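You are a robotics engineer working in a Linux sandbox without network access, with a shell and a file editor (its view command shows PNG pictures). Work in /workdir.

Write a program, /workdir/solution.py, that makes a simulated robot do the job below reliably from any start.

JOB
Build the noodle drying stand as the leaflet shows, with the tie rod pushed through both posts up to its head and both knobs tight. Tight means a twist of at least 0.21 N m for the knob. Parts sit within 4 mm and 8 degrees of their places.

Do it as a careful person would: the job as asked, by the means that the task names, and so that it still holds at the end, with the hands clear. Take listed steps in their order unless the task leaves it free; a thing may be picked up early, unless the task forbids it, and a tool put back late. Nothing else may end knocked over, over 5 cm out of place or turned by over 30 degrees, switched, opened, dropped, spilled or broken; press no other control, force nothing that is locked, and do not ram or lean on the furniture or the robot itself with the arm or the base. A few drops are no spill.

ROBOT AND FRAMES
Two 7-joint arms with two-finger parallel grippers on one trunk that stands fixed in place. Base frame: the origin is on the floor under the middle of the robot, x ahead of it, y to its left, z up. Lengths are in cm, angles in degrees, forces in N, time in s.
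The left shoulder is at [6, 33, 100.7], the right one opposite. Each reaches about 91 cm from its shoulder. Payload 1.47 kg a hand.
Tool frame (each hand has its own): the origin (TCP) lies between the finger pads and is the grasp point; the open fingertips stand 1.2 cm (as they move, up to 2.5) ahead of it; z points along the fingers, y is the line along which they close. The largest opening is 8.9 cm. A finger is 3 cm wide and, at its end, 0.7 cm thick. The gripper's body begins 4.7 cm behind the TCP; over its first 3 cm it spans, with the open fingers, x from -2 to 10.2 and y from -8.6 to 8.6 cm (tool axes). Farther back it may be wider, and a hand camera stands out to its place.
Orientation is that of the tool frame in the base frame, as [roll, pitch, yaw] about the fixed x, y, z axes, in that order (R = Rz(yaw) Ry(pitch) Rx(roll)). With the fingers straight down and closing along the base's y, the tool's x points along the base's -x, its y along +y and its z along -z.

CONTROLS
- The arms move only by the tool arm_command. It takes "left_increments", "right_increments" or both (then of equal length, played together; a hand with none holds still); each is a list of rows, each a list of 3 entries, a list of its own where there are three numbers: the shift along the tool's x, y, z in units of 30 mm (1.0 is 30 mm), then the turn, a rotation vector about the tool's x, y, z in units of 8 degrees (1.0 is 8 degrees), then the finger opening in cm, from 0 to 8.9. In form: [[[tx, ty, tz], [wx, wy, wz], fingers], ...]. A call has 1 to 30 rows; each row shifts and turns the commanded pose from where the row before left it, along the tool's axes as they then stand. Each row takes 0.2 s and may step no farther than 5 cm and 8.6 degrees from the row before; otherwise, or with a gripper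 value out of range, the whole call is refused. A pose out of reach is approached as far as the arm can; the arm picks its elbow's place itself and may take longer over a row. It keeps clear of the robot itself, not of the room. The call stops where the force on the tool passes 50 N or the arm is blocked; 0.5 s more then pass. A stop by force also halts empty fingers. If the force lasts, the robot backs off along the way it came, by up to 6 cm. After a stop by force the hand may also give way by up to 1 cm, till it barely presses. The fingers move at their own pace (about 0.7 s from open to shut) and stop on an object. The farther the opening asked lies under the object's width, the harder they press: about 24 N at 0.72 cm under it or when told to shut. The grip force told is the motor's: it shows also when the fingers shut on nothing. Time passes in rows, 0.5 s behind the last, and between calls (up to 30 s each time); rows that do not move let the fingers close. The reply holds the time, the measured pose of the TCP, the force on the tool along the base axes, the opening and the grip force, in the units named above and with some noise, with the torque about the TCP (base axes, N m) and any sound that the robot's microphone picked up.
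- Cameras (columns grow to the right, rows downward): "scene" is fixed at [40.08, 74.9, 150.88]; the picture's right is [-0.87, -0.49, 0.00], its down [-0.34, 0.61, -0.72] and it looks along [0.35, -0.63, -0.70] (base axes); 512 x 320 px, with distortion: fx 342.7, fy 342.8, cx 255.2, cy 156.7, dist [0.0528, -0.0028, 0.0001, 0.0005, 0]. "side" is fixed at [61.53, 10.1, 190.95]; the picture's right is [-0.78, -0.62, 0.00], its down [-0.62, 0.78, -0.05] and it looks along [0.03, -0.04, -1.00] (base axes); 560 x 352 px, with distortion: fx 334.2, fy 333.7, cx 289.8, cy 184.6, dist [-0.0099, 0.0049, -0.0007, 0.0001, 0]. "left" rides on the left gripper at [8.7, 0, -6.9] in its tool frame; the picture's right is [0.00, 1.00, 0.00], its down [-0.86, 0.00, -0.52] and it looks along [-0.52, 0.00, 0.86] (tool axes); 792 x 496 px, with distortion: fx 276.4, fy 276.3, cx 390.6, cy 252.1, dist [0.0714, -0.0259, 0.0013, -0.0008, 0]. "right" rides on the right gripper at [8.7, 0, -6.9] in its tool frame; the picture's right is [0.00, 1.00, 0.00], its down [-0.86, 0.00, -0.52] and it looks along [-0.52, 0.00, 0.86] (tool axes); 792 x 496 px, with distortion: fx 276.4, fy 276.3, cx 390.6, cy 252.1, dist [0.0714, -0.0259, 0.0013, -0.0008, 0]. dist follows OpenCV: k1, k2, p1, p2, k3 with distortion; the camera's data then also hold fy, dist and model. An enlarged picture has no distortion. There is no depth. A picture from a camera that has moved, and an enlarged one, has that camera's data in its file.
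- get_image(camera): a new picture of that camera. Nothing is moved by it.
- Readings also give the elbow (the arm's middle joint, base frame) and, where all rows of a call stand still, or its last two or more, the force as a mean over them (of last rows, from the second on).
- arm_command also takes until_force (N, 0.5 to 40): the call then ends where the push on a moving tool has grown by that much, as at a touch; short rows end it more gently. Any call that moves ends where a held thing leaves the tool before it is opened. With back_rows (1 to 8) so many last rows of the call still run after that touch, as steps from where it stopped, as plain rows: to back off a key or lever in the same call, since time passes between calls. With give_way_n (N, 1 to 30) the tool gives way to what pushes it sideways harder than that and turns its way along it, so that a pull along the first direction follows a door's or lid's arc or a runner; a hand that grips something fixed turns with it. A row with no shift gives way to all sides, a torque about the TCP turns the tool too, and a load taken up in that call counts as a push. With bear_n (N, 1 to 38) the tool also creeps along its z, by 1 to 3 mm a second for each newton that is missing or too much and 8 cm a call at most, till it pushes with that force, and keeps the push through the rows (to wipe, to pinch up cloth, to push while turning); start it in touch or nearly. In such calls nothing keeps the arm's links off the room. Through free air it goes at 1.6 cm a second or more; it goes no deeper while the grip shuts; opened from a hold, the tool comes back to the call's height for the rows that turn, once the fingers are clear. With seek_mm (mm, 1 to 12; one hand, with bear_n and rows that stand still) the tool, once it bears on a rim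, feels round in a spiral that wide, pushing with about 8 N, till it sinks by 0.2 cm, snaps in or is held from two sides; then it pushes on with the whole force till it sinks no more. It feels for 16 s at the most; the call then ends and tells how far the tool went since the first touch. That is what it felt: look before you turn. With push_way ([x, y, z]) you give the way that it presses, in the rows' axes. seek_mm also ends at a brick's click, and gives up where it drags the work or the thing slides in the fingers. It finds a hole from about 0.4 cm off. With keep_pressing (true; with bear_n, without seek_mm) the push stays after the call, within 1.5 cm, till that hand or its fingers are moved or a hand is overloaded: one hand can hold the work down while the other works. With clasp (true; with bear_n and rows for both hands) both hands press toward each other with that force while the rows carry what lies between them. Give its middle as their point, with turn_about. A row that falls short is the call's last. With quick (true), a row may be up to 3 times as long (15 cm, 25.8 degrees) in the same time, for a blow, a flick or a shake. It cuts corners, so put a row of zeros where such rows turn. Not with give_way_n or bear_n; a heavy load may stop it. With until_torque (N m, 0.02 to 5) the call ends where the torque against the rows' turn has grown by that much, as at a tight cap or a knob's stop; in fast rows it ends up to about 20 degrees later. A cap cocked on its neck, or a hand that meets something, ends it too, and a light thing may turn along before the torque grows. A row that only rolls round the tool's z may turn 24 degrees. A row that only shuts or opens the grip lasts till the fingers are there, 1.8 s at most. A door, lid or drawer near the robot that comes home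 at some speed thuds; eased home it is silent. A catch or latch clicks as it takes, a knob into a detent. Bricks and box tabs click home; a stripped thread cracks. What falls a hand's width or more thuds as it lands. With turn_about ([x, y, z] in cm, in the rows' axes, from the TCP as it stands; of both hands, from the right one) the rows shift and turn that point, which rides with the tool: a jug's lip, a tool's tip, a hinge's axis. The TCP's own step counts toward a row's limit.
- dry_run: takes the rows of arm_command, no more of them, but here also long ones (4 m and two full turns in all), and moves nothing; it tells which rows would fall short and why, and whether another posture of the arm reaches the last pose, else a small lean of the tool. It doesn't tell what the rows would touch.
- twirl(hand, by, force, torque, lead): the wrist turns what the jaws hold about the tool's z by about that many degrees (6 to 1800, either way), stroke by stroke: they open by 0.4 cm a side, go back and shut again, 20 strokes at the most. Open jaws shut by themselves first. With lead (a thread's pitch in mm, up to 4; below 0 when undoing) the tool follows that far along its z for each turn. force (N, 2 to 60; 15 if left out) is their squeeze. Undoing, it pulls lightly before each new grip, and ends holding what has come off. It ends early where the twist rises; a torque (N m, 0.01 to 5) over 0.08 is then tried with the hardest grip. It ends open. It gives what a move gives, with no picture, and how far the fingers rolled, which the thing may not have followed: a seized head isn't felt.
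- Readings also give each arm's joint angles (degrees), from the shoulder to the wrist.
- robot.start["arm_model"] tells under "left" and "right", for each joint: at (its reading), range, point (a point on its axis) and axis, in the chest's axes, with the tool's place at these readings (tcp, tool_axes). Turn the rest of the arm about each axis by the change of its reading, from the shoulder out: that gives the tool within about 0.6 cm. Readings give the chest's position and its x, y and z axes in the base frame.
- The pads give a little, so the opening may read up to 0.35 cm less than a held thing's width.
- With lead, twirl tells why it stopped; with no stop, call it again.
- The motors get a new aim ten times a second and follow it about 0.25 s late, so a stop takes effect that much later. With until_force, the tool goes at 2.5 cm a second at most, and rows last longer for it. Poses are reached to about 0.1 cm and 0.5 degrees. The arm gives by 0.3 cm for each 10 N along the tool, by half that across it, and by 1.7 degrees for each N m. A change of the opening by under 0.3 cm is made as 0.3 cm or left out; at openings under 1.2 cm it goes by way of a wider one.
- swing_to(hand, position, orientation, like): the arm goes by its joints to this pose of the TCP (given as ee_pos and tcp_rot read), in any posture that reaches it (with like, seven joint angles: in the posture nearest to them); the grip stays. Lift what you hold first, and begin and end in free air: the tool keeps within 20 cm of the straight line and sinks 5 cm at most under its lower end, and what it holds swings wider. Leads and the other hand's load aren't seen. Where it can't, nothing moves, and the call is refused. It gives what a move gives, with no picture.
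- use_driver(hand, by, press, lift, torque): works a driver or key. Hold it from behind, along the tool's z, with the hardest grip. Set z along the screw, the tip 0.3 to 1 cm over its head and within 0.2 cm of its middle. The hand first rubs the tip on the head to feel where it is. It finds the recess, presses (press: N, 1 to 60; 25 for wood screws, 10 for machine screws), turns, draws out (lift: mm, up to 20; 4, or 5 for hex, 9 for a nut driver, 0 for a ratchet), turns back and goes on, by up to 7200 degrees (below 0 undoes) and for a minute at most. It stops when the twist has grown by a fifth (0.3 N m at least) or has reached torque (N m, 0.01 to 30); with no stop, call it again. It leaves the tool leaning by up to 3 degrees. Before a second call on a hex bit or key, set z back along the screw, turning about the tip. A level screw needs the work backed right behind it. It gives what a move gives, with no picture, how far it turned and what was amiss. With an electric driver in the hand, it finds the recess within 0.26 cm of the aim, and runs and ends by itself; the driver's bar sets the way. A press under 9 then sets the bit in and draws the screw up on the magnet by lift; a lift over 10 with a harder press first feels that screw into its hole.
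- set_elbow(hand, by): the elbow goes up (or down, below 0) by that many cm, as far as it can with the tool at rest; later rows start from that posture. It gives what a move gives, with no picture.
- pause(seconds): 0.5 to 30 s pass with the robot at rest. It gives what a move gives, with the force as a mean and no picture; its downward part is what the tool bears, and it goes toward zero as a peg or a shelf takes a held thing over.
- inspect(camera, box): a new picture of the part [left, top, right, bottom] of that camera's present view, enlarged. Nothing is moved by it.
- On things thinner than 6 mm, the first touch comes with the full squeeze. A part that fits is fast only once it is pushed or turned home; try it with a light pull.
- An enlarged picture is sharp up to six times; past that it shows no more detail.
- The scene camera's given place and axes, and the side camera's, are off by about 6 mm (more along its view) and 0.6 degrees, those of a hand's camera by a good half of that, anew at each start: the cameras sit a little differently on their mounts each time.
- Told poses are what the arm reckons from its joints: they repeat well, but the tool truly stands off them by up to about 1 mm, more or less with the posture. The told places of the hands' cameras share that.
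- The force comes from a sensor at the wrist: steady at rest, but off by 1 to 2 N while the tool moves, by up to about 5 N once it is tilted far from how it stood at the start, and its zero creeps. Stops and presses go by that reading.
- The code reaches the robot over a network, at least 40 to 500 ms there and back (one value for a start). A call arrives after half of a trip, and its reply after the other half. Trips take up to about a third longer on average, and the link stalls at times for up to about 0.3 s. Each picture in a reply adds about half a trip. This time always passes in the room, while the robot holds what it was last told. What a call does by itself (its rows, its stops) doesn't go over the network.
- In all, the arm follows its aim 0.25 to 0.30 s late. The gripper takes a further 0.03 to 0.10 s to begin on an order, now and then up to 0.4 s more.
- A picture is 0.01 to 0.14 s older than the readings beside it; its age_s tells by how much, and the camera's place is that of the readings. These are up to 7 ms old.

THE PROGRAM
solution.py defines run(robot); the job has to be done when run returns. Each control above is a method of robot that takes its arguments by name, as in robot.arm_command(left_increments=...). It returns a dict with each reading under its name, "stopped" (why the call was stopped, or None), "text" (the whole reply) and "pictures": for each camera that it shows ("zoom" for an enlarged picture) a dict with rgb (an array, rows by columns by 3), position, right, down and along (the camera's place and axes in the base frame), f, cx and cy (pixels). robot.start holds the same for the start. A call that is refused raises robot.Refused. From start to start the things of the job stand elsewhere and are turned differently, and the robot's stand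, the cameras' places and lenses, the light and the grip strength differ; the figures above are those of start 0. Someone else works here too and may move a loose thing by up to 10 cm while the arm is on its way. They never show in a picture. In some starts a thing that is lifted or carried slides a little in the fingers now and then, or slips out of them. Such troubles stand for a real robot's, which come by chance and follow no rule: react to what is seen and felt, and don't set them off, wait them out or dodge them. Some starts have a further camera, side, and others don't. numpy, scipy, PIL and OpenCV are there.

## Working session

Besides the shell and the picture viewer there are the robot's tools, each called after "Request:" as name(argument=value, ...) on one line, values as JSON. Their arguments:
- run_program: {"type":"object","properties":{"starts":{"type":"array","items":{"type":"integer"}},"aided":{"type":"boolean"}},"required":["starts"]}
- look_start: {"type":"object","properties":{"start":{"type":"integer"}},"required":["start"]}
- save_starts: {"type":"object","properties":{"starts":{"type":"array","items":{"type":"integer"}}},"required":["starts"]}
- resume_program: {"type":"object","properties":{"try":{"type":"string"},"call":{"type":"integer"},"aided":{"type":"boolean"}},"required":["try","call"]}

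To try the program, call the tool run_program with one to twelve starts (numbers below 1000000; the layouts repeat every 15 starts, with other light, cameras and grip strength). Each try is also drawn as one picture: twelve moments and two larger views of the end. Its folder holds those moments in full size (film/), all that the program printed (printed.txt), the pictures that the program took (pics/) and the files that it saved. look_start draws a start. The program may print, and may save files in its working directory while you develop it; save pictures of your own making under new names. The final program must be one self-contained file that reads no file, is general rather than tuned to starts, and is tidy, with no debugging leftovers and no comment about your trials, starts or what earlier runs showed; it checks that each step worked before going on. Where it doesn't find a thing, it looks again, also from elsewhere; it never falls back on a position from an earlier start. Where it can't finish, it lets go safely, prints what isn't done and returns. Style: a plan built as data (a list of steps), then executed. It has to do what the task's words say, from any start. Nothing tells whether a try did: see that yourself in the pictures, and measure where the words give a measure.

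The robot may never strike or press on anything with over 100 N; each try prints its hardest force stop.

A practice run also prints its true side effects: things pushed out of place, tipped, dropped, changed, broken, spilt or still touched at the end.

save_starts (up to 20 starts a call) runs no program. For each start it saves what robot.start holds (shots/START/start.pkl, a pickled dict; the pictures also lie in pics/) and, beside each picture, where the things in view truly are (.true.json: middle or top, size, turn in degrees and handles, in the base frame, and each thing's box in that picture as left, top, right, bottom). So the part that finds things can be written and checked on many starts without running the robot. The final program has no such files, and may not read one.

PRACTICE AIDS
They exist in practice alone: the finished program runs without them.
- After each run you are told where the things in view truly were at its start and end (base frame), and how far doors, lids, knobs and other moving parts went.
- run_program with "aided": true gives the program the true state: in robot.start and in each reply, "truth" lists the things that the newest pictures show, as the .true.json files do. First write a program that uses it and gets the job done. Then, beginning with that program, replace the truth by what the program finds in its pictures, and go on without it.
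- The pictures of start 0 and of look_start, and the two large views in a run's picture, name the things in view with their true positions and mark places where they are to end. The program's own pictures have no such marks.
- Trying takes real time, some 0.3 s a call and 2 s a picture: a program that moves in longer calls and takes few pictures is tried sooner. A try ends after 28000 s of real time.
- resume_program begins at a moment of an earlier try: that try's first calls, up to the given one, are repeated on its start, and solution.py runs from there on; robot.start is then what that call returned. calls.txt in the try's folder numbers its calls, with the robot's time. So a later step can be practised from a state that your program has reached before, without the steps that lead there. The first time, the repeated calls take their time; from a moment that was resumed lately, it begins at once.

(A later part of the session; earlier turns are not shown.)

```bash
cd /workdir; cat src/10_geom.py src/20_models.py src/30_vision.py
```

```text
"""Builds the noodle drying stand: pan, posts, tie rod, notched bars, knobs and drying rods.

Lengths are in cm, angles in degrees. A pose is a 4 x 4 matrix. The parts are found and measured
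in the hand cameras' pictures by fitting models of their edges; every joint is made by feel.
"""
import collections
import contextlib
import functools
import itertools
import time

import cv2
import numpy as np
from numpy.linalg import inv
from scipy.linalg import block_diag
from scipy.optimize import least_squares
from scipy.spatial.transform import Rotation

X, Y, Z = np.eye(3)


class Trouble(Exception):
    """A step did not go as planned; it may be tried again."""


class Slipped(Trouble):
    """The fingers have lost what they held."""


# ---------------------------------------------------------------- geometry

def unit(v):
    return np.asarray(v, float) / np.linalg.norm(v)


def rot(axis, degrees):
    return cv2.Rodrigues(unit(axis) * np.radians(float(degrees)))[0]


def rotvec(R):
    return Rotation.from_matrix(R[:3, :3]).as_rotvec(degrees=True)


def pose(p=(0, 0, 0), R=np.eye(3)):
    T = np.eye(4)
    T[:3, :3], T[:3, 3] = R, p
    return T


def twist(d):
    """The pose that shifts by d[:3] and turns by the rotation vector d[3:]."""
    return pose(d[:3], Rotation.from_rotvec(d[3:], degrees=True).as_matrix())


def untwist(T):
    return np.concatenate([T[:3, 3], rotvec(T)])


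def apply(T, points):
    return np.asarray(points, float) @ T[:3, :3].T + T[:3, 3]


def shifted(T, by):
    return pose(by) @ T


def between(a, b, share):
    """The pose that far along the straight way from a to b."""
    return pose(a[:3, 3] + share * (b[:3, 3] - a[:3, 3]),
                a[:3, :3] @ Rotation.from_rotvec(share * rotvec(inv(a) @ b), degrees=True).as_matrix())


def about(point, R):
    """The motion that turns by R about the point."""
    return pose(point - R @ point, R)


def apart(a, b):
    """The angle between two orientations."""
    return np.linalg.norm(rotvec(a[:3, :3].T @ b[:3, :3]))


def heading(v):
    return np.degrees(np.arctan2(v[1], v[0]))


def angle_between(a, b):
    return np.degrees(np.arccos(np.clip(unit(a) @ unit(b), -1, 1)))


def turn_onto(a, b):
    """The smallest rotation that takes direction a to direction b."""
    axis = np.cross(a, b)
    return np.eye(3) if np.linalg.norm(axis) < 1e-9 else rot(axis, angle_between(a, b))


# ---------------------------------------------------------------- the kit

class Shape:
    """A solid made of boxes (x0, x1, y0, y1, z0, z1) and of cylinders (radius, z0, z1) round z."""

    def __init__(self, boxes=(), cylinders=(), spacing=0.3, shiny=False, trusted=None):
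        b = np.array(boxes, float).reshape(-1, 3, 2)
        self.low, self.high = b.min(2), b.max(2)
        self.cylinders, self.spacing, self.shiny, self.trusted = list(cylinders), spacing, shiny, trusted
        self.bounds = np.vstack([self.low, self.high] + [[(-r, -r, z0), (r, r, z1)] for r, z0, z1 in cylinders])
        self.creases = self._creases()
        self.points = np.vstack([self.creases[:, :3]] + [
            [[radius * x, radius * y, z] for z in self._steps(z0, z1) for x, y in ((1, 0), (0, 1), (-1, 0), (0, -1))]
            for radius, z0, z1 in self.cylinders])

    def contains(self, P, grow=0.0):
        inside = ((P > self.bounds.min(0) - grow) & (P < self.bounds.max(0) + grow)).all(1)
        if inside.any():
            P = P[inside]
            found = ((P[:, None] > self.low - grow) & (P[:, None] < self.high + grow)).all(2).any(1)
            for radius, z0, z1 in self.cylinders:
                found |= (np.hypot(P[:, 0], P[:, 1]) < radius + grow) & (P[:, 2] > z0 - grow) & (P[:, 2] < z1 + grow)
            inside[inside] = found
        return inside

    def _steps(self, a, b):
        n = max(1, int(abs(b - a) / self.spacing))
        return a + (b - a) * (np.arange(n) + 0.5) / n

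    def _creases(self):
        """Rows of point, tangent, the two faces' normals, and 1 for an outer edge or 0 for an inner."""
        rows, axes = [np.zeros((0, 13))], np.eye(3)
        for low, high in zip(self.low, self.high):
            for k, si, sj in np.ndindex(3, 2, 2):
                i, j = (k + 1) % 3, (k + 2) % 3
                along = self._steps(low[k], high[k])
                P = np.zeros((len(along), 3))
                P[:, k], P[:, i], P[:, j] = along, (low, high)[si][i], (low, high)[sj][j]
                a, b = axes[i] * (2 * si - 1), axes[j] * (2 * sj - 1)
                on_a, on_b, across = (self.contains(P + 0.005 * d) for d in (a - b, b - a, a + b))
                for keep, n1, n2, outer in ((~on_a & ~on_b & ~across, a, b, 1),
                                            (on_b & across & ~on_a, a, -b, 0),
                                            (on_a & across & ~on_b, -a, b, 0)):
                    rows.append(np.c_[P[keep], np.tile(np.r_[axes[k], n1, n2, outer], (keep.sum(), 1))])
        for radius, z0, z1 in self.cylinders:
            t = self._steps(0, 2 * np.pi * radius) / radius
            out, one = np.c_[np.cos(t), np.sin(t), 0 * t], np.ones((len(t), 1))
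            for z, face in ((z0, -Z), (z1, Z)):
                if not any(r > radius and a - 0.01 < z < b + 0.01 for r, a, b in self.cylinders):
                    rows.append(np.c_[out * radius + z * Z, np.cross(Z, out), out, one * face, one])
        return np.vstack(rows)

    def outline(self, eye):
        """Points and tangents of the edges that face the eye, and each one's outward direction
        (zero where the edge is no silhouette)."""
        c = self.creases
        sight = eye - c[:, :3]
        sight /= np.linalg.norm(sight, axis=1, keepdims=True)
        facing = np.sort(np.c_[(sight * c[:, 6:9]).sum(1), (sight * c[:, 9:12]).sum(1)], axis=1)
        outer = c[:, 12] > 0
        rim = outer & (facing[:, 0] <= 0) & (facing[:, 1] > 0)
        keep = rim | (facing[:, 0] > np.where(outer, 0.2, 0.0))
        rows = [np.c_[c[:, :6], (c[:, 6:9] + c[:, 9:12]) * rim[:, None]][keep]]
        distance = np.hypot(eye[0], eye[1])
        for radius, z0, z1 in self.cylinders:
            for side in (-1, 1) if distance > 1.5 * radius else ():
                t = np.arctan2(eye[1], eye[0]) + side * np.arccos(radius / distance)
                out, z = np.array([np.cos(t), np.sin(t), 0]), self._steps(z0, z1)
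                rows.append(np.c_[out * radius + z[:, None] * Z, np.tile(np.r_[Z, out], (len(z), 1))])
        rows = np.vstack(rows)
        if self.trusted:
            rows = rows[self.trusted(rows[:, :3]) & rows[:, 6:].any(1)]
        return rows[:, :3], rows[:, 3:6], rows[:, 6:]

    def hides(self, eye, P, grow):
        """Whether the solid, grown by that much, lies between the eye and each point."""
        d = P - eye
        d[np.abs(d) < 1e-9] = 1e-9
        t0, t1 = (self.low - grow - eye) / d[:, None], (self.high + grow - eye) / d[:, None]
        enter, leave = np.minimum(t0, t1).max(2), np.maximum(t0, t1).min(2)
        hidden = (np.maximum(enter, 0) < np.minimum(leave, 1)).any(1)
        for radius, z0, z1 in self.cylinders:
            a, b = (d[:, :2] ** 2).sum(1), d[:, :2] @ eye[:2]
            root = np.sqrt(np.maximum(b * b - a * (eye[:2] @ eye[:2] - (radius + grow) ** 2), 0))
            ends = np.sort(np.c_[z0 - grow - eye[2], z1 + grow - eye[2]] / d[:, 2:], axis=1)
            hidden |= (np.maximum((-b - root) / a, ends[:, 0]).clip(0)
                       < np.minimum((-b + root) / a, ends[:, 1]).clip(None, 1))
        return hidden


def mirrored(boxes, axis):
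    """The boxes and their mirror images across the plane normal to that axis."""
    sign = np.ones(6)
    sign[2 * axis:2 * axis + 2] = -1
    return list(boxes) + [tuple(sign * b) for b in boxes]


# Board: origin in the middle of its top, y along it.
BOARD_THICK, SOCKET_Y, SOCKET_DEPTH, SOCKET, CLEAT_HIGH = 2.84, 12.98, 1.92, 1.165, 0.58
BOARD = Shape(mirrored([(SOCKET, 7.48, -15.98, 15.98, -2.7, 0), (5.18, 5.73, -2.98, 2.98, 0, CLEAT_HIGH)], 0)
              + mirrored([(-SOCKET, SOCKET, SOCKET_Y + SOCKET, 15.98, -2.7, 0),
                          (1.02, 3.98, 9.69, 10.23, 0, CLEAT_HIGH), (-3.98, -1.02, 9.69, 10.23, 0, CLEAT_HIGH)], 1)
              + [(-SOCKET, SOCKET, SOCKET - SOCKET_Y, SOCKET_Y - SOCKET, -2.7, 0)], spacing=0.4)

# Pan: origin under the middle of its floor, y along it. Only the straight parts of its rim are matched.
PAN_X, PAN_Y, PAN_HIGH, PAN_WALL = 5.03, 9.52, 2.15, 0.12
PAN = Shape(mirrored([(PAN_X - PAN_WALL, PAN_X, 1.2 - PAN_Y, PAN_Y - 1.2, 0, PAN_HIGH)], 0)
            + mirrored([(1.2 - PAN_X, PAN_X - 1.2, PAN_Y - PAN_WALL, PAN_Y, 0, PAN_HIGH)], 1)
            + [(PAN_WALL - PAN_X, PAN_X - PAN_WALL, PAN_WALL - PAN_Y, PAN_Y - PAN_WALL, 0, PAN_HIGH - 0.3)], shiny=True,
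            trusted=lambda P: (P[:, 2] > PAN_HIGH - 0.01) & (np.abs(P[:, :2]) > [PAN_X - 0.01, PAN_Y - 0.01]).any(1))

# Post: origin in the middle of its foot, z toward the stud, y along the cross hole.
POST_HALF, HOLE_Z, HOLE, SHOULDER_Z, TENON_Z, STUD_Z = 1.095, 9.48, 0.675, 18.97, 20.66, 22.37
POST = Shape(mirrored([(HOLE, POST_HALF, -POST_HALF, POST_HALF, HOLE_Z - HOLE, HOLE_Z + HOLE)], 0)
             + [(-0.9, 0.9, -0.9, 0.9, 0, 0.19),
                (-POST_HALF, POST_HALF, -POST_HALF, POST_HALF, 0.19, HOLE_Z - HOLE),
                (-POST_HALF, POST_HALF, -POST_HALF, POST_HALF, HOLE_Z + HOLE, SHOULDER_Z),
                (-0.595, 0.595, -0.595, 0.595, SHOULDER_Z, TENON_Z)], [(0.28, TENON_Z, STUD_Z)], spacing=0.25)

# Notched bar: origin in the middle of its underside, x along it.
BAR_LONG, BAR_HALF, BAR_HIGH, NOTCH_FLOOR, MORTISE, NOTCHES = 22.76, 1.195, 1.98, 0.98, 0.64, (3.6, 6.6, 9.6)
BAR = Shape(mirrored([(x0, x1, -BAR_HALF, BAR_HALF, z0, z1) for x0, x1, z0, z1 in (
    (MORTISE, BAR_LONG / 2, 0, NOTCH_FLOOR), (MORTISE, 2.9, NOTCH_FLOOR, BAR_HIGH),
    (4.3, 5.9, NOTCH_FLOOR, 1.75), (4.44, 5.76, 1.75, BAR_HIGH),
    (7.3, 8.9, NOTCH_FLOOR, 1.75), (7.44, 8.76, 1.75, BAR_HIGH),
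    (10.3, BAR_LONG / 2, NOTCH_FLOOR, 1.75), (10.44, BAR_LONG / 2, 1.75, BAR_HIGH))], 0)
    + mirrored([(-MORTISE, MORTISE, MORTISE, BAR_HALF, 0, BAR_HIGH)], 1), spacing=0.25)

# Tie rod: origin under its head, z toward the tip.
TIE_LONG, TIE_RADIUS, HEAD_LONG, HEAD_RADIUS = 29.15, 0.595, 1.97, 1.085
TIE = Shape(cylinders=[(HEAD_RADIUS, -HEAD_LONG, 0), (TIE_RADIUS, 0, TIE_LONG - 0.25),
                       (0.42, TIE_LONG - 0.25, TIE_LONG)], spacing=0.25, shiny=True)
HEAD = Shape(cylinders=[(HEAD_RADIUS, -HEAD_LONG, 0)], spacing=0.15)

# Knob: origin in the middle of its underside.
KNOB_HIGH, KNOB_RADIUS, NECK_HIGH = 2.2, 1.48, 0.8
KNOB = Shape(cylinders=[(1.03, 0, NECK_HIGH), (KNOB_RADIUS, NECK_HIGH, 1.97), (1.27, 1.97, KNOB_HIGH)], spacing=0.15)

# Drying rod: origin in its middle, z along it.
ROD_LONG, ROD_RADIUS = 31.9, 0.597
ROD = Shape(cylinders=[(ROD_RADIUS, -ROD_LONG / 2, ROD_LONG / 2)], spacing=0.25)


def fingertip(gap):
    """How far the fingertips stand ahead of the TCP: they swing on 5.5 cm links."""
    return np.sqrt(5.5 ** 2 - (gap / 2 - 0.9) ** 2) - 3.0


@functools.lru_cache(None)
def gripper(gap):
    """Boxes round the fingers, their links, the gripper's body and the wrist, in the tool frame."""
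    tip, y = fingertip(gap), gap / 2
    return Shape(mirrored([(-1.5, 1.5, y, y + 0.7, tip - 2, tip), (-1.5, 1.5, y, y + 1.3, -6, tip - 0.9),
                           (-1.6, 1.6, y, y + 2.2, -6, tip - 4.2), (-1.2, 1.2, y, y + 3.5, -6, tip - 5.2),
                           (-1.2, 1.2, y, y + 4.8, -9.3, tip - 6.2)], 1)
                 + [(-2.6, 2.6, -5, 5, -8, -4.7), (-3.7, 3.7, -5.1, 5.1, -16.5, -8),
                    (-5.9, -3, -2.5, 2.5, -12.8, -8.2), (-4.3, 4.3, -5.3, 5.3, -29, -16.5)], spacing=1.0)


CAMERA = Shape([(7, 10.7, -1.4, 1.4, -10.5, -6.6), (3.5, 8, -0.7, 0.7, -13.6, -9)], spacing=1.0)
EYE = np.array([8.7, 0, -6.9])


def touch(a, T_a, b, T_b, margin):
    """Whether two shapes at these poses come nearer to each other than the margin."""
    T = inv(T_a) @ T_b
    return a.contains(apply(T, b.points), margin).any() or b.contains(apply(inv(T), a.points), margin).any()


class Part:
    """A thing and its pose: in the base frame, or in the tool frame of the hand that holds it."""

    def __init__(self, name, shape, T):
        self.name, self.shape, self.T = name, shape, T
        self.hand = self.gap = None     # while it is held
        self.key = self.seat = None     # once it has a place in the stand

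    def pose_in(self, view):
        return view.tools[self.hand.side] @ self.T if self.hand else self.T


# ---------------------------------------------------------------- pictures

WOOD_WARMTH, TABLE_WARMTH = 0.65, -0.4      # log(red / blue); metal has none


class Mount:
    """How a hand camera truly sits, relative to its told pose, and its colour cast."""

    def __init__(self):
        self.T, self.margin, self.cast = np.eye(4), 0.6, 0.0


class View:
    """One picture with its camera, and where both grippers were when it was taken."""

    def __init__(self, picture, mount, tools, gaps):
        self.rgb = np.asarray(picture["rgb"], np.float32)
        axes = Rotation.from_matrix(np.c_[picture["right"], picture["down"], picture["along"]])
        self.told, self.mount = pose(picture["position"], axes.as_matrix()), mount
        self.T = np.eye(4)
        self.focal = np.array([picture["f"], picture.get("fy", picture["f"])])
        self.centre = np.array([picture["cx"], picture["cy"]])
        self.dist = list(picture.get("dist", [0] * 5))
        self.tools, self.grippers = tools, {side: gripper(round(gap, 1)) for side, gap in gaps.items()}
        self.size = np.array(self.rgb.shape[1::-1])
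        grey = self.rgb.mean(2, keepdims=True)
        self.contrast = {shiny: cv2.GaussianBlur(light * grey + hue * (self.rgb - grey), (0, 0), 0.6)
                         for shiny, light, hue in ((False, 1.0, 1.5), (True, 0.3, 2.5))}
        smooth = cv2.GaussianBlur(self.rgb, (0, 0), 0.8) + 4
        self.warmth = np.log(smooth[..., 0] / smooth[..., 2])

    @property
    def camera(self):
        return self.told @ self.mount.T @ self.T

    def pixels(self, C):
        """Pixels of points given in the camera's frame; far outside the picture if not in view."""
        depth = np.maximum(C[..., 2], 1e-3)
        x, y = (C[..., 0] / depth).clip(-9, 9), (C[..., 1] / depth).clip(-9, 9)
        k1, k2, p1, p2, k3 = self.dist
        r2 = x * x + y * y
        gain = 1 + r2 * (k1 + r2 * (k2 + r2 * k3))
        uv = np.stack([x * gain + 2 * p1 * x * y + p2 * (r2 + 2 * x * x),
                       y * gain + 2 * p2 * x * y + p1 * (r2 + 2 * y * y)], -1) * self.focal + self.centre
        return np.where((r2 < 2.4)[..., None], uv, -1e3)

    def project(self, P):
        return self.pixels(apply(inv(self.camera), P))

    def shows(self, P, others=(), border=4):
        """Which points lie in the picture, hidden neither by a gripper nor by one of the other parts."""
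        uv, eye = self.project(P), self.camera[:3, 3]
        seen = ((uv > border) & (uv < self.size - 1 - border)).all(1)
        solids = [(self.tools[side], shape, self.mount.margin) for side, shape in self.grippers.items()]
        solids += [(part.pose_in(self), part.shape, -0.03) for part in others]
        for T, shape, grow in solids:
            if seen.any():
                seen[seen] = ~shape.hides(apply(inv(T), eye), apply(inv(T), P[seen]), grow)
        return seen

    def sample(self, image, uv):
        uv = uv.astype(np.float32)
        return cv2.remap(image, uv[..., 0], uv[..., 1], cv2.INTER_CUBIC, borderMode=cv2.BORDER_REPLICATE)


class Edges:
    """The visible edge points of a part in a view, each matched to a colour step in the picture."""

    def __init__(self, view, part, scene, reach):
        self.view, self.part = view, part
        T = part.pose_in(view)
        P, tangent, outward = part.shape.outline(apply(inv(T), view.camera[:3, 3]))
        seen = view.shows(apply(T, P), [p for p in scene if p is not part] + [part])
        P, tangent, outward = P[seen], tangent[seen], outward[seen]
        uv = view.project(apply(T, P))
        along = (view.project(apply(T, P + 0.01 * tangent)) - uv) / 0.01
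        length = np.linalg.norm(along, axis=1)
        long_enough = length * part.shape.spacing > 0.6
        self.P, uv, outward = P[long_enough], uv[long_enough], outward[long_enough]
        along = along[long_enough] / length[long_enough, None]
        self.normal = along[:, ::-1] * [1, -1]
        self.weight = np.minimum(length[long_enough] * part.shape.spacing / 3, 1)
        self.target, self.found = uv, np.zeros(len(uv), bool)
        if len(uv):
            side = np.sign(((view.project(apply(T, self.P + 0.01 * outward)) - uv) * self.normal).sum(1).round(6))
            self._match(uv, along, side, reach)

    def _match(self, uv, along, side, reach):
        steps = np.arange(-reach - 1.5, reach + 1.6, 0.5)
        line = uv[:, None] + steps[:, None] * self.normal[:, None]
        image = self.view.contrast[self.part.shape.shiny]
        profile = sum(self.view.sample(image, line + k * along[:, None]) for k in (-1, 0, 1)) / 3
        slope = np.linalg.norm(profile[:, 2:] - profile[:, :-2], axis=2)
        before, here, after = slope[:, :-2], slope[:, 1:-1], slope[:, 2:]
        offsets = steps[2:-2]
        merit = np.where((here >= before) & (here > after), here, 0) * np.exp(-(offsets / reach) ** 2)
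        inside = self.view.sample(self.view.warmth, line[:, 2:-2] - 2 * (side[:, None] * self.normal)[:, None])
        inside -= self.view.mount.cast
        merit *= (side[:, None] == 0) | ((inside > TABLE_WARMTH / 2)
                                         & ((inside < WOOD_WARMTH / 2) | (not self.part.shape.shiny)))
        rows, best = np.arange(len(uv)), merit.argmax(1)
        a, b, c = before[rows, best], here[rows, best], after[rows, best]
        offset = offsets[best] + 0.25 * (a - c) / np.minimum(a - 2 * b + c, -1e-6)
        self.found = (merit[rows, best] > 0) & (b > 4)
        self.target = uv + np.where(self.found, offset, 0)[:, None] * self.normal
        self.weight = self.weight * self.found * np.minimum(b / 15, 1)

    def linearise(self):
        """Each point's distance from its match in pixels, and how that changes with the part's
        and with the camera's twist."""
        T = inv(self.view.camera) @ self.part.pose_in(self.view)
        C = apply(T, self.P)
        uv = self.view.pixels(C)
        g = np.stack([((self.view.pixels(C + 1e-4 * e) - uv) * self.normal).sum(1) / 1e-4 for e in (X, Y, Z)], 1)
        g, per_degree = g.clip(-1e3, 1e3), np.pi / 180
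        by_part = np.c_[g @ T[:3, :3], np.cross(self.P, g @ T[:3, :3]) * per_degree]
        return ((uv - self.target) * self.normal).sum(1), by_part, -np.c_[g, np.cross(C, g) * per_degree]

    def hits(self):
        return self.found & (np.abs(self.linearise()[0]) < 1.0)


def doubt(shift, turn, frame=np.eye(4)):
    """The weight matrix for a pose that is uncertain by so much along and about the axes of that frame."""
    R, p = inv(frame)[:3, :3], inv(frame)[:3, 3]
    to_frame = np.block([[R, np.radians(np.cross(p, R.T).T)], [np.zeros((3, 3)), R]])
    spreads = np.maximum(np.r_[shift * np.ones(3), turn * np.ones(3)], 1e-3)
    return to_frame.T @ np.diag(spreads ** -2.0) @ to_frame


def fit(pairs, unknowns, scene, reaches=(6, 4, 2.5, 2)):
    """Adjusts the unknowns until the parts' edges lie on those in the pictures.

    pairs are (view, part). unknowns maps a part, mount or view to the doubt about its pose.
    Returns the share of edge points that match, and their number.
    """
    slot = {thing: slice(6 * i, 6 * i + 6) for i, thing in enumerate(unknowns)}
    first = {thing: thing.T.copy() for thing in unknowns}
    prior = block_diag(*unknowns.values())
    for reach in reaches:
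        matched = [Edges(view, part, scene, reach) for view, part in pairs]
        for cutoff in (1.5 * reach, reach, 0.7 * reach, 0.7 * reach):
            H, b = prior.copy(), -prior @ np.concatenate([untwist(inv(first[thing]) @ thing.T) for thing in unknowns])
            for edges in matched:
                r, by_part, by_camera = edges.linearise()
                J = np.zeros((len(r), len(b)))
                for thing, block in ((edges.part, by_part), (edges.view, by_camera), (edges.view.mount, by_camera)):
                    if thing in slot:
                        J[:, slot[thing]] = block
                w = edges.weight * np.maximum(1 - (r / cutoff) ** 2, 0) ** 2
                H += J.T @ (J * w[:, None])
                b -= J.T @ (r * w)
            step = np.linalg.solve(H, b)
            for thing in unknowns:
                thing.T = thing.T @ twist(step[slot[thing]])
    hits = np.concatenate([edges.hits() for edges in matched])
    return hits.sum() / max(len(hits), 1), int(hits.sum())
```

```bash
cd /workdir; cat src/35_search.py src/40_motion.py src/50_job.py
```

```text
# ---------------------------------------------------------------- finding parts

AREA, CELL = np.array([[51.0, -66.0], [100.0, 66.0]]), 0.25


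class Kind:
    """A kind of part: its colour, and the box (length, width, height) that it about fills.

    spine is that box's pose in the part's frame. rolls and flips are the turns about the box's length and about
    its height after which the part looks different. lift is how high it lies over the table, in its holder.
    """

    def __init__(self, name, shape, colour, size, spine, rolls=(0,), flips=(0,), lift=0.0):
        self.name, self.shape, self.colour, self.spine = name, shape, colour, spine
        self.length, self.width, self.height = size
        self.rolls, self.flips, self.lift = rolls, flips, lift

    def breadth(self, roll):
        return self.height if roll % 180 == 90 else self.width

    def rests(self):
        """The poses in which the part can lie on a table at the origin, along x; the plain one first."""
        return [pose((self.lift + self.breadth(roll + 90) / 2) * Z, rot(Z, flip) @ rot(X, roll)) @ inv(self.spine)
                for roll in self.rolls for flip in self.flips]

    def doubt(self, T):
        """Rods lie in holders, so that their height and slope are open too."""
        lift, tilt = (0.15, 0.5) if self.lift else (0.05, 0)
        return doubt([1, 1, lift], [tilt, tilt, 3], pose(R=T[:3, :3].T))


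ALONG_Y, ALONG_Z = rot(Z, -90), rot(Y, -90)
KINDS = {kind.name: kind for kind in (
    Kind("board", BOARD, "wood", (32, 15, BOARD_THICK), pose(-BOARD_THICK / 2 * Z, ALONG_Y)),
    Kind("pan", PAN, "metal", (2 * PAN_Y, 2 * PAN_X, PAN_HIGH), pose(PAN_HIGH / 2 * Z, ALONG_Y)),
    Kind("post", POST, "wood", (19.6, 2 * POST_HALF, 2 * POST_HALF), pose(9.8 * Z, ALONG_Z), (0, 90), (0, 180)),
    Kind("tie rod", TIE, "metal", (TIE_LONG, 2 * TIE_RADIUS, 2 * TIE_RADIUS), pose(TIE_LONG / 2 * Z, ALONG_Z),
         flips=(0, 180), lift=1.2),
    Kind("bar", BAR, "dark", (BAR_LONG, 2 * BAR_HALF, BAR_HIGH), pose(BAR_HIGH / 2 * Z), (0, 90, 180, 270)),
    Kind("knob", KNOB, "red", (2 * KNOB_RADIUS, 2 * KNOB_RADIUS, KNOB_HIGH), pose(KNOB_HIGH / 2 * Z)),
    Kind("rod", ROD, "wood", (ROD_LONG, 2 * ROD_RADIUS, 2 * ROD_RADIUS), pose(R=ALONG_Z), lift=1.2))}


def colour_map(views, colour, height, standing):
    """How far each cell of the table, at that height, has the colour; and which cells are seen."""
    cells = np.stack(np.meshgrid(*(np.arange(a, b, CELL) for a, b in AREA.T), [height], indexing="ij"), -1)[:, :, 0]
    total, weight = np.zeros(cells.shape[:2]), np.zeros(cells.shape[:2])
    for view in views:
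        coarse = cells[::3, ::3]
        seen = view.shows(coarse.reshape(-1, 3), standing).reshape(coarse.shape[:2])
        seen = np.kron(seen, np.ones((3, 3), bool))[:len(cells), :cells.shape[1]]
        if seen.sum() < 100:
            continue
        c = np.log(view.sample(view.rgb, view.project(cells)).clip(0) + 4)
        c = np.stack([c[..., 0] - c[..., 2], c[..., 0] - c[..., 1], c.mean(2)], -1)
        table = c[seen][c[seen][:, 0] < np.percentile(c[seen][:, 0], 40)]
        warm, red, bright = np.moveaxis(c - np.median(table, axis=0), -1, 0)
        margins = {"wood": (warm - 0.6, bright + 0.2, 0.72 - red), "dark": (warm - 0.45, -0.05 - bright, 0.85 - red),
                   "red": (red - 0.72,), "metal": (warm - 0.2, 0.65 - warm, bright + 0.2)}[colour]
        sight = view.camera[:3, 3] - cells
        steep = seen * (sight[..., 2] / np.linalg.norm(sight, axis=2)) ** 12
        total += steep * (0.5 + 5 * np.min(margins, axis=0)).clip(0, 1)
        weight += steep
    return (total / np.maximum(weight, 1e-12)).astype(np.float32), weight > 0


def patches(kind, views, table, standing, most):
    """Poses on the table of the best patches that have the kind's colour and outline."""
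    shade, seen = colour_map(views, kind.colour, table + kind.lift + 0.8 * kind.height, standing)
    n = int((np.hypot(kind.length, kind.width) / 2 + 2) / CELL)
    u, v = np.mgrid[-n:n + 1, -n:n + 1] * CELL
    yaws, scores = np.arange(-90, 90, 2 if kind.length > 5 else 90), []
    for c, s in zip(np.cos(np.radians(yaws)), np.sin(np.radians(yaws))):
        end, side = np.abs(u * c + v * s) - kind.length / 2, np.abs(v * c - u * s) - kind.width / 2
        inside, flanks, ends = (end < 0) & (side < 0), (end < 0) & (side > 0.3) & (side < 1.3), \
            (side < 0) & (end > 0.3) & (end < 1.8)
        kernel = inside / inside.sum() - 0.8 * flanks / flanks.sum() - 0.2 * ends / ends.sum()
        scores.append(cv2.filter2D(np.where(seen, shade, 0.25).astype(np.float32), -1, kernel.astype(np.float32),
                                   borderType=cv2.BORDER_CONSTANT))
    best, yaw = np.max(scores, axis=0), yaws[np.argmax(scores, axis=0)]
    x, y = np.indices(best.shape) * CELL + AREA[0][:, None, None]
    found = []
    while len(found) < most and best.max() > 0.4:
        at = np.unravel_index(best.argmax(), best.shape)
        T = pose([x[at], y[at], table], rot(Z, yaw[at]))
        u, v = ((x - x[at]) * T[0, k] + (y - y[at]) * T[1, k] for k in (0, 1))
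        best[(np.abs(u) < kind.length * 0.8) & (np.abs(v) < kind.width / 2 + 1)] = 0
        found.append(T)
    return found


def best_fit(part, guesses, doubt_at, views, scene, reaches=(6, 4, 2.5, 2)):
    """Fits the part from each guessed pose and keeps the best. Returns the share and number of matches."""
    results = []
    for guess in guesses:
        part.T = guess
        share, count = fit([(view, part) for view in views], {part: doubt_at(guess)}, scene, reaches)
        results.append((share * count / (count + 20), share, count, part.T))
    _, share, count, part.T = max(results, key=lambda result: result[0])
    return share, count


def find(kind, views, table, scene, most):
    """Up to that many parts of the kind that lie on the table and are not in the scene yet, the surest first."""
    found = []
    for patch in patches(kind, views, table, scene, most + 2):
        part = Part(kind.name, kind.shape, patch)
        share, count = best_fit(part, [patch @ rest for rest in kind.rests()], kind.doubt, views, scene)
        if share > 0.5 and count > 40:
            found.append((share, part))
    return [part for _, part in sorted(found, key=lambda item: -item[0])[:most]]


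# ---------------------------------------------------------------- the arms

PLAIN_POSTURE, JOINT_EASE = np.array([0, 10, 0, 100, 0, 45, 0]), np.array([350, 240, 120, 200, 180, 140, 180])


def facing(yaw, lean=0.0):
    """Tool orientation: fingers down, camera toward yaw, then the fingers leant that way too."""
    return rot(Z, yaw) @ rot(Y, -lean) @ np.diag([1.0, -1.0, -1.0])


class Arm:
    """An arm's joints and lengths."""

    def __init__(self, model, chest):
        self.points, self.axes, self.zero = np.add(model["point"], chest), model["axis"], np.array(model["at"])
        self.tool = pose(np.add(model["tcp"], chest), np.transpose(model["tool_axes"]))
        self.low, self.high = np.transpose(model["range"]) + [[22], [-22]]
        self.low[5] = -45       # bent back farther, the camera would meet the forearm
        self.shoulder, elbow, wrist = self.points[[0, 3, 4]]
        self.length = np.linalg.norm(elbow - self.shoulder) + np.linalg.norm(wrist - elbow)
        self.wrist = apply(inv(self.tool), wrist)

    def reaches(self, T, spare=1.0):
        """Whether the arm has that much length to spare at the pose, with the wrist not wound up."""
        d = T[:3, 3] + self.wrist[2] * T[:3, 2] - self.shoulder
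        length = np.hypot(d @ T[:3, 2], np.linalg.norm(np.cross(d, T[:3, 2])) - np.hypot(*self.wrist[:2]))
        return length < self.length - spare and (apart(T, facing(heading(d), 45)) < 140 or T[2, 2] < -0.9)

    def tool_at(self, joints):
        T = np.eye(4)
        for point, axis, turn in zip(self.points, self.axes, joints - self.zero):
            T = T @ about(point, rot(axis, turn))
        return T @ self.tool

    def posture(self, first, last):
        """Joint angles for the first pose from which the last is reached with the elbow up and every joint
        far from its ends; and whether both poses can be had that way."""
        def solve(goal, seed):
            def misfit(joints):
                return np.r_[untwist(inv(goal) @ self.tool_at(joints)), (joints - PLAIN_POSTURE) / JOINT_EASE]
            return least_squares(misfit, seed, bounds=(self.low, self.high), ftol=1e-3, x_scale=30)

        turn = -np.sign(self.shoulder[1]) * heading(last[:3, 3] - self.shoulder)
        ends = [solve(last, [turn, 20, 0, 100, roll, 50, -roll]) for roll in (0, 110, -110)]
        start, end = min(((solve(first, end.x), end) for end in ends), key=lambda pair: pair[0].cost + pair[1].cost)
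        return start.x, np.abs(np.r_[start.fun[:6], end.fun[:6]]).max() < 0.2


class Hand:
    """One arm with its gripper and camera."""

    def __init__(self, rig, side):
        self.rig, self.side, self.sign = rig, side, 1 if side == "left" else -1
        self.mount, self.opening, self.load, self.trail = Mount(), 8.9, None, []
        self.arm = Arm(rig.robot.start["arm_model"][side], rig.robot.start["chest position"])

    def read(self, reply):
        R = Rotation.from_euler("xyz", reply[self.side + "_tcp_rot"], degrees=True).as_matrix()
        self.T = pose(reply[self.side + "_ee_pos"], R)
        self.force, self.torque, self.joints = (np.array(reply[self.side + key], float)
                                                for key in ("_ft_force", "_wrist_torque", "_joint angles"))
        self.gap = reply[self.side + "_finger_gap"]

    def miss(self, goal):
        return np.linalg.norm(self.T[:3, 3] - goal[:3, 3])

    def rows(self, goals, step, turn):
        rows, here = [], self.command
        for goal in goals:
            shift, spin = goal[:3, 3] - here[:3, 3], rotvec(inv(here) @ goal)
            n = int(max(np.linalg.norm(shift) / step, np.linalg.norm(spin) / turn)) + 1
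            rows += [[(shift @ between(here, goal, i / n)[:3, :3] / n / 3).tolist(), (spin / n / 8).tolist(),
                      self.opening] for i in range(n)]
            here = goal
        return rows

    def arrive(self, goal):
        """Reckons the commanded pose: the servo's small errors are averaged, larger ones made up for at once."""
        near = self.miss(goal) < 0.2 and apart(self.T, goal) < 1
        self.command = between(goal, self.T, 0.25) if near else self.T

    def play(self, rows, **options):
        """Runs the rows; returns why they were stopped, if they were."""
        way = [self.command]
        for shift, spin, _ in rows:
            way.append(way[-1] @ twist(np.r_[np.multiply(shift, 3), np.multiply(spin, 8)]))
        stopped = self.rig.call("arm_command", **{self.side + "_increments": rows}, **options)["stopped"]
        if stopped:
            fine = [between(a, b, share / 8) for a, b in zip(way, way[1:]) for share in range(8)] + way[-1:]
            last = int(np.argmin([self.miss(T) + apart(self.T, T) / 10 for T in fine]))
            way = fine[:last:8] + [fine[last]]
        self.trail += way[1:]
        self.arrive(way[-1])
        if self.load and ("left the tool" in (stopped or "") or self.gap < self.load.gap - 0.25):
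            raise Slipped(f"the {self.load.name} slipped out of the fingers")
        return stopped

    def go(self, *goals, step=4.0, turn=8.0, within=0.4):
        """Moves straight through the poses; any stop on the way is trouble."""
        for _ in range(3):
            rows = self.rows(goals, step, turn)
            for first in range(0, len(rows), 30):
                stopped = self.play(rows[first:first + 30])
                if stopped:
                    raise Trouble(f"the {self.side} hand was stopped: {stopped}")
            goals = goals[-1:]
            if not within < self.miss(goals[0]) < 3:
                break
        if self.miss(goals[0]) > 1.0:
            raise Trouble(f"the {self.side} hand could not get to {goals[0][:3, 3].round(1)}")

    def feel(self, goal, force, step=0.25):
        """Moves slowly toward the pose until the push has grown by that force; tells whether it did."""
        step = max(step, self.miss(goal) / 28)
        return bool(self.play(self.rows([goal], step, 2.0), until_force=force))

    def still(self, rows=1):
        return [[[0, 0, 0], [0, 0, 0], self.opening]] * rows

    def grip(self, opening):
        self.opening = float(np.clip(opening, 0, 8.9))
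        self.play(self.still())

    def swing(self, goal, next_goal):
        """Goes by the joints to a pose in free air, in a posture that suits the pose to come."""
        like = self.arm.posture(goal, next_goal)[0].tolist()
        try:
            self.rig.call("swing_to", hand=self.side, position=goal[:3, 3].tolist(), like=like,
                          orientation=Rotation.from_matrix(goal[:3, :3]).as_euler("xyz", degrees=True).tolist())
            self.arrive(goal)
        except Trouble:
            self.go(goal)


class Rig:
    """The robot's two hands, kept up to date with every reply."""

    def __init__(self, robot):
        self.robot, self.moved = robot, False
        self.left, self.right = self.hands = [Hand(self, side) for side in ("left", "right")]
        for hand in self.hands:
            hand.read(robot.start)
            hand.command = hand.T

    def call(self, name, **arguments):
        if self.moved and name == "get_image":
            time.sleep(0.6)     # a picture is older than its readings, so the arms have to be at rest
        self.moved = name != "get_image"
        try:
            reply = getattr(self.robot, name)(**arguments)
        except self.robot.Refused as refusal:
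            raise Trouble(f"{name} was refused: {refusal}")
        if "left_ee_pos" in reply:
            for hand in self.hands:
                hand.read(reply)
        return reply

    def view(self, hand, picture):
        return View(picture, hand.mount, {h.side: h.T for h in self.hands}, {h.side: h.gap for h in self.hands})

    def look(self, hand):
        return self.view(hand, self.call("get_image", camera=hand.side)["pictures"][hand.side])

# ---------------------------------------------------------------- the workplace

TABLE_GUESS, FREE_AIR, BACK_OF_TABLE = 74.0, 34.0, 96.0
KIT = {"pan": 1, "post": 2, "tie rod": 1, "bar": 2, "knob": 2, "rod": 6}
ENDS = (1, -1)      # of the board: left and right
VIEW_DOUBT = doubt(0.05, 0.06)


def home(hand):
    return pose([42, hand.sign * 38, 110], facing(0, 20))


def overview(hand, y):
    return pose([63, hand.sign * y, 108], facing(0, 28))


class Workplace:
    """The robot, and what is known of the board, the parts built onto it and those still loose."""

    def __init__(self, robot):
        self.rig = Rig(robot)
        self.left, self.right = self.rig.hands
        self.table, self.board, self.built, self.loose = TABLE_GUESS, None, {}, []

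    def other(self, hand):
        return self.left if hand is self.right else self.right

    def hand_at(self, end):
        return self.left if end > 0 else self.right

    def hands_from(self, end):
        return [self.hand_at(end), self.hand_at(-end)]

    @property
    def stand(self):
        return ([self.board] if self.board else []) + list(self.built.values())

    @property
    def scene(self):
        return self.stand + self.loose + [hand.load for hand in self.rig.hands if hand.load]

    def on_board(self, x, y, z):
        return self.board.T @ pose([x, y, z])

    # -- getting about

    def free(self, hand, T, margin, gap=None, ignore=(), floor=None, other_at=None, room=2.5):
        """Whether the hand can stand at the pose with what it holds, keep the margin from the parts,
        and leave that much room to the other hand."""
        if not hand.arm.reaches(T):
            return False
        movers = [(gripper(round(gap or max(hand.gap, hand.opening), 1)), T), (CAMERA, T)]
        if hand.load and hand.load not in ignore:
            movers.append((hand.load.shape, T @ hand.load.T))
        other = self.other(hand)
        others = [(part.shape, part.T, margin) for part in self.stand + self.loose if part not in ignore]
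        for there in other_at or [other.T]:
            others += [(gripper(round(other.gap, 1)), there, room), (CAMERA, there, room)]
        for shape, here in movers:
            P = apply(here, shape.points)
            if P[:, 2].min() < self.table + (margin if floor is None else floor) or P[:, 0].max() > BACK_OF_TABLE:
                return False
            if any(touch(shape, here, *thing) for thing in others):
                return False
        return True

    def free_way(self, hand, poses, margin, **options):
        for a, b in zip(poses, poses[1:]):
            n = int(max(np.linalg.norm(a[:3, 3] - b[:3, 3]) / 1.5, apart(a, b) / 5)) + 1
            if not all(self.free(hand, between(a, b, i / n), margin, **options) for i in range(n, 0, -1)):
                return False
        return True

    def route(self, hand, goal, room):
        """The poses of the lowest way to the goal that is clear: straight there, or else up, across and down."""
        start = hand.T
        if self.free_way(hand, [start, goal], 1.0, floor=3, room=room):
            return [goal]

        def legs(T, height):
            sidesteps = [0 * X, -5 * X, 6 * hand.sign * Y, -7 * T[:3, 2], -11 * X, 12 * hand.sign * Y - 5 * X]
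            ways = [[T, shifted(T, aside), shifted(T, aside + max(height - T[2, 3], 0) * Z)] for aside in sidesteps]
            return [way for way in ways if self.free_way(hand, way, 0.3, room=room)]

        for height in np.arange(min(start[2, 3], goal[2, 3]), self.table + 42, 4.0):
            for up, down in itertools.product(legs(start, height), legs(goal, height)):
                if self.free_way(hand, [up[-1], down[-1]], 1.0, floor=3, room=room):
                    return up[1:] + down[::-1]

    def move(self, hand, goal):
        poses = self.route(hand, goal, 2.5) or self.route(hand, goal, 1.0)
        if not poses:
            raise Trouble(f"the {hand.side} hand has no clear way to {goal[:3, 3].round(1)}")
        hand.go(*poses)

    def overhead(self, hand, T):
        """The pose raised into free air, and drawn back as far as the arm's reach asks."""
        T = shifted(T, max(self.table + FREE_AIR - T[2, 3], 0) * Z)
        for _ in range(15):
            if not hand.arm.reaches(T, 3):
                T = shifted(T, 2 * unit((hand.arm.shoulder - T[:3, 3]) * [1, 1, 0]))
        return T

    def travel(self, hand, goal):
        """Takes an empty hand to the pose through the free air, where the arm regains its plain posture."""
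        if hand.miss(goal) < 3 and apart(hand.T, goal) < 10:
            return self.move(hand, goal)
        if hand.T[2, 3] < self.table + FREE_AIR - 1 and hand.T[0, 3] > AREA[0, 0] - 2:
            self.move(hand, self.overhead(hand, hand.T))
        hand.swing(self.overhead(hand, goal), goal)
        if hand.miss(goal) > 0.5:
            self.move(hand, goal)

    def withdraw(self, *hands):
        """Takes the hands out of the way, the higher one first."""
        for hand in sorted(hands or self.rig.hands, key=lambda hand: -hand.T[2, 3]):
            if hand.miss(home(hand)) > 1:
                self.travel(hand, home(hand))

    def back_off(self, hand):
        """Eases an empty hand out of a tight place, by feel and the freest way."""
        if not self.free(hand, hand.T, 0.6):
            ways = [6 * unit(way) for way in (Z - hand.T[:3, 2], -hand.T[:3, 2], Z, -X)]
            way = max(ways, key=lambda way: sum(self.free(hand, shifted(hand.T, share * way), share / 2 - 0.1)
                                                for share in np.linspace(0.1, 1, 8)))
            hand.feel(shifted(hand.T, way), 8, 0.5)

    def watch(self, hand, point, azimuth, elevation, other_at=None, nearest=22):
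        """Sets an empty hand where its camera sees the point from about that way."""
        for farther, rise, turn in itertools.product((0, 6, 12), (0, 10, 20), (0, 20 * hand.sign, -15 * hand.sign)):
            R = facing(azimuth + turn + 180, 106 - elevation - rise)
            eye = point + (nearest + farther) * rot(Z, azimuth + turn) @ rot(Y, -elevation - rise) @ X
            T = pose(eye - R @ EYE, R)
            if hand.miss(T) < 2 and apart(hand.T, T) < 5:
                return
            if self.free(hand, T, 2.0, floor=4, other_at=other_at) and hand.arm.posture(self.overhead(hand, T), T)[1]:
                return self.travel(hand, T)
        raise Trouble(f"there is no room for the {hand.side} hand to watch from")

    # -- looking

    def survey(self):
        """Finds the board, calibrates both hand cameras on it, and finds the loose parts."""
        self.board = None
        self.withdraw()
        wide, close = [], []
        for hand in self.rig.hands:
            wide += self.look_over(hand)
            if self.board is None:
                self.find_board(wide)
            close.append(wide[-1])
            for offset, R in (([-7, hand.sign * 5, 15], facing(-hand.sign * 80)),
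                              ([5, hand.sign * 3, 12], facing(0, 44)),
                              ([-4, hand.sign * 13, 13], facing(hand.sign * 85))):
                hand.go(pose(self.board.T[:3, 3] + offset, R))
                close.append(self.rig.look(hand))
            self.withdraw(hand)
        self.calibrate(close)
        self.take_stock(wide)

    def look_over(self, hand):
        """Pictures of that hand's half of the table."""
        views = []
        for y in (33, 8):
            self.travel(hand, overview(hand, y))
            views.append(self.rig.look(hand))
        return views

    def find_board(self, views):
        found = find(KINDS["board"], views, self.table, [], 1)
        if not found:
            raise Trouble("the board is not in sight")
        self.board = found[0]
        if self.board.T[0, 0] < 0:
            self.board.T = self.board.T @ pose(R=rot(Z, 180))

    def calibrate(self, views):
        """Finds how the cameras sit, and their colour casts, from four pictures of the bare board by each."""
        unknowns = {self.board: doubt(1, [0, 0, 3]), **{hand.mount: doubt(0.4, 0.4) for hand in self.rig.hands}}
        pairs = [(view, self.board) for view in views]
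        fit(pairs, unknowns, [], (12, 8, 6, 4))
        share, _ = fit(pairs, {**unknowns, **{view: 3 * VIEW_DOUBT for view in views}}, [], (4, 2.5, 2))
        if share < 0.75:
            for hand in self.rig.hands:
                hand.mount = Mount()
            raise Trouble("the pictures of the board do not agree")
        self.table = self.board.T[2, 3] - BOARD_THICK
        top = apply(self.board.T, [[x, y, 0] for x in (-4, 0, 4) for y in range(-8, 9, 2)])
        for view in views[2::4]:
            view.mount.cast = np.median(view.sample(view.warmth, view.project(top)[None])) - WOOD_WARMTH
            view.mount.margin = 0.15
        note("cal", share, [(untwist(h.mount.T), h.mount.cast) for h in self.rig.hands], untwist(self.board.T))

    def take_stock(self, views):
        """Checks that the loose parts lie where they were last seen, and searches for all others."""
        for part in list(self.loose):
            share, count = best_fit(part, [part.T], KINDS[part.name].doubt, views, self.scene)
            note("stock", part, share, count, views, self.scene)
            if share < 0.65 or count < 30:
                self.loose.remove(part)
        for name, number in KIT.items():
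            missing = number - sum(part.name == name for part in self.scene)
            if missing > 0:
                self.loose += find(KINDS[name], views, self.table, self.scene, missing)
        note("loose", [(part.name, part.T[:3, 3].round(1).tolist()) for part in self.loose])

    def follow_stand(self, views, shifts=()):
        """Measures the board anew, as the first view shows it, and moves along what is built on it."""
        before, pairs = self.board.T.copy(), [(view, self.board) for view in views]
        unknowns = {self.board: doubt([0.3, 0.3, 0.05], [0, 0, 0.5]), **{view: VIEW_DOUBT for view in views[1:]}}
        for shift in [np.zeros(6), *shifts]:
            self.set_stand(before @ twist(shift))
            start = self.board.T
            share, count = fit(pairs, unknowns, self.scene)
            found, self.board.T = self.board.T, start
            note("board", share, count, untwist(inv(before) @ found))
            if share > 0.7 and count > 60:
                return self.set_stand(found)
        self.set_stand(before)
        raise Trouble("the board is no longer where it was")

    def set_stand(self, T):
        motion = T @ inv(self.board.T)
        for part in self.stand:
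            part.T = motion @ part.T

    def measure(self, part, views, doubt_at, nudges=(), good=0.85):
        """Fits a part to the views; unless that is good, also from its pose nudged in those ways."""
        before = part.T
        share, count = best_fit(part, [before], doubt_at, views, self.scene, (7, 4, 2.5, 2))
        if share < good and len(nudges):
            guesses = [part.T] + [nudge @ before for nudge in nudges]
            share, count = best_fit(part, guesses, doubt_at, views, self.scene, (7, 4, 2.5, 2))
        note("measure", part, share, count, views, self.scene, untwist(inv(before) @ part.T))
        if share < 0.6 or count < 30:
            part.T = before
            raise Trouble(f"the {part.name} is not seen where it should be")
```

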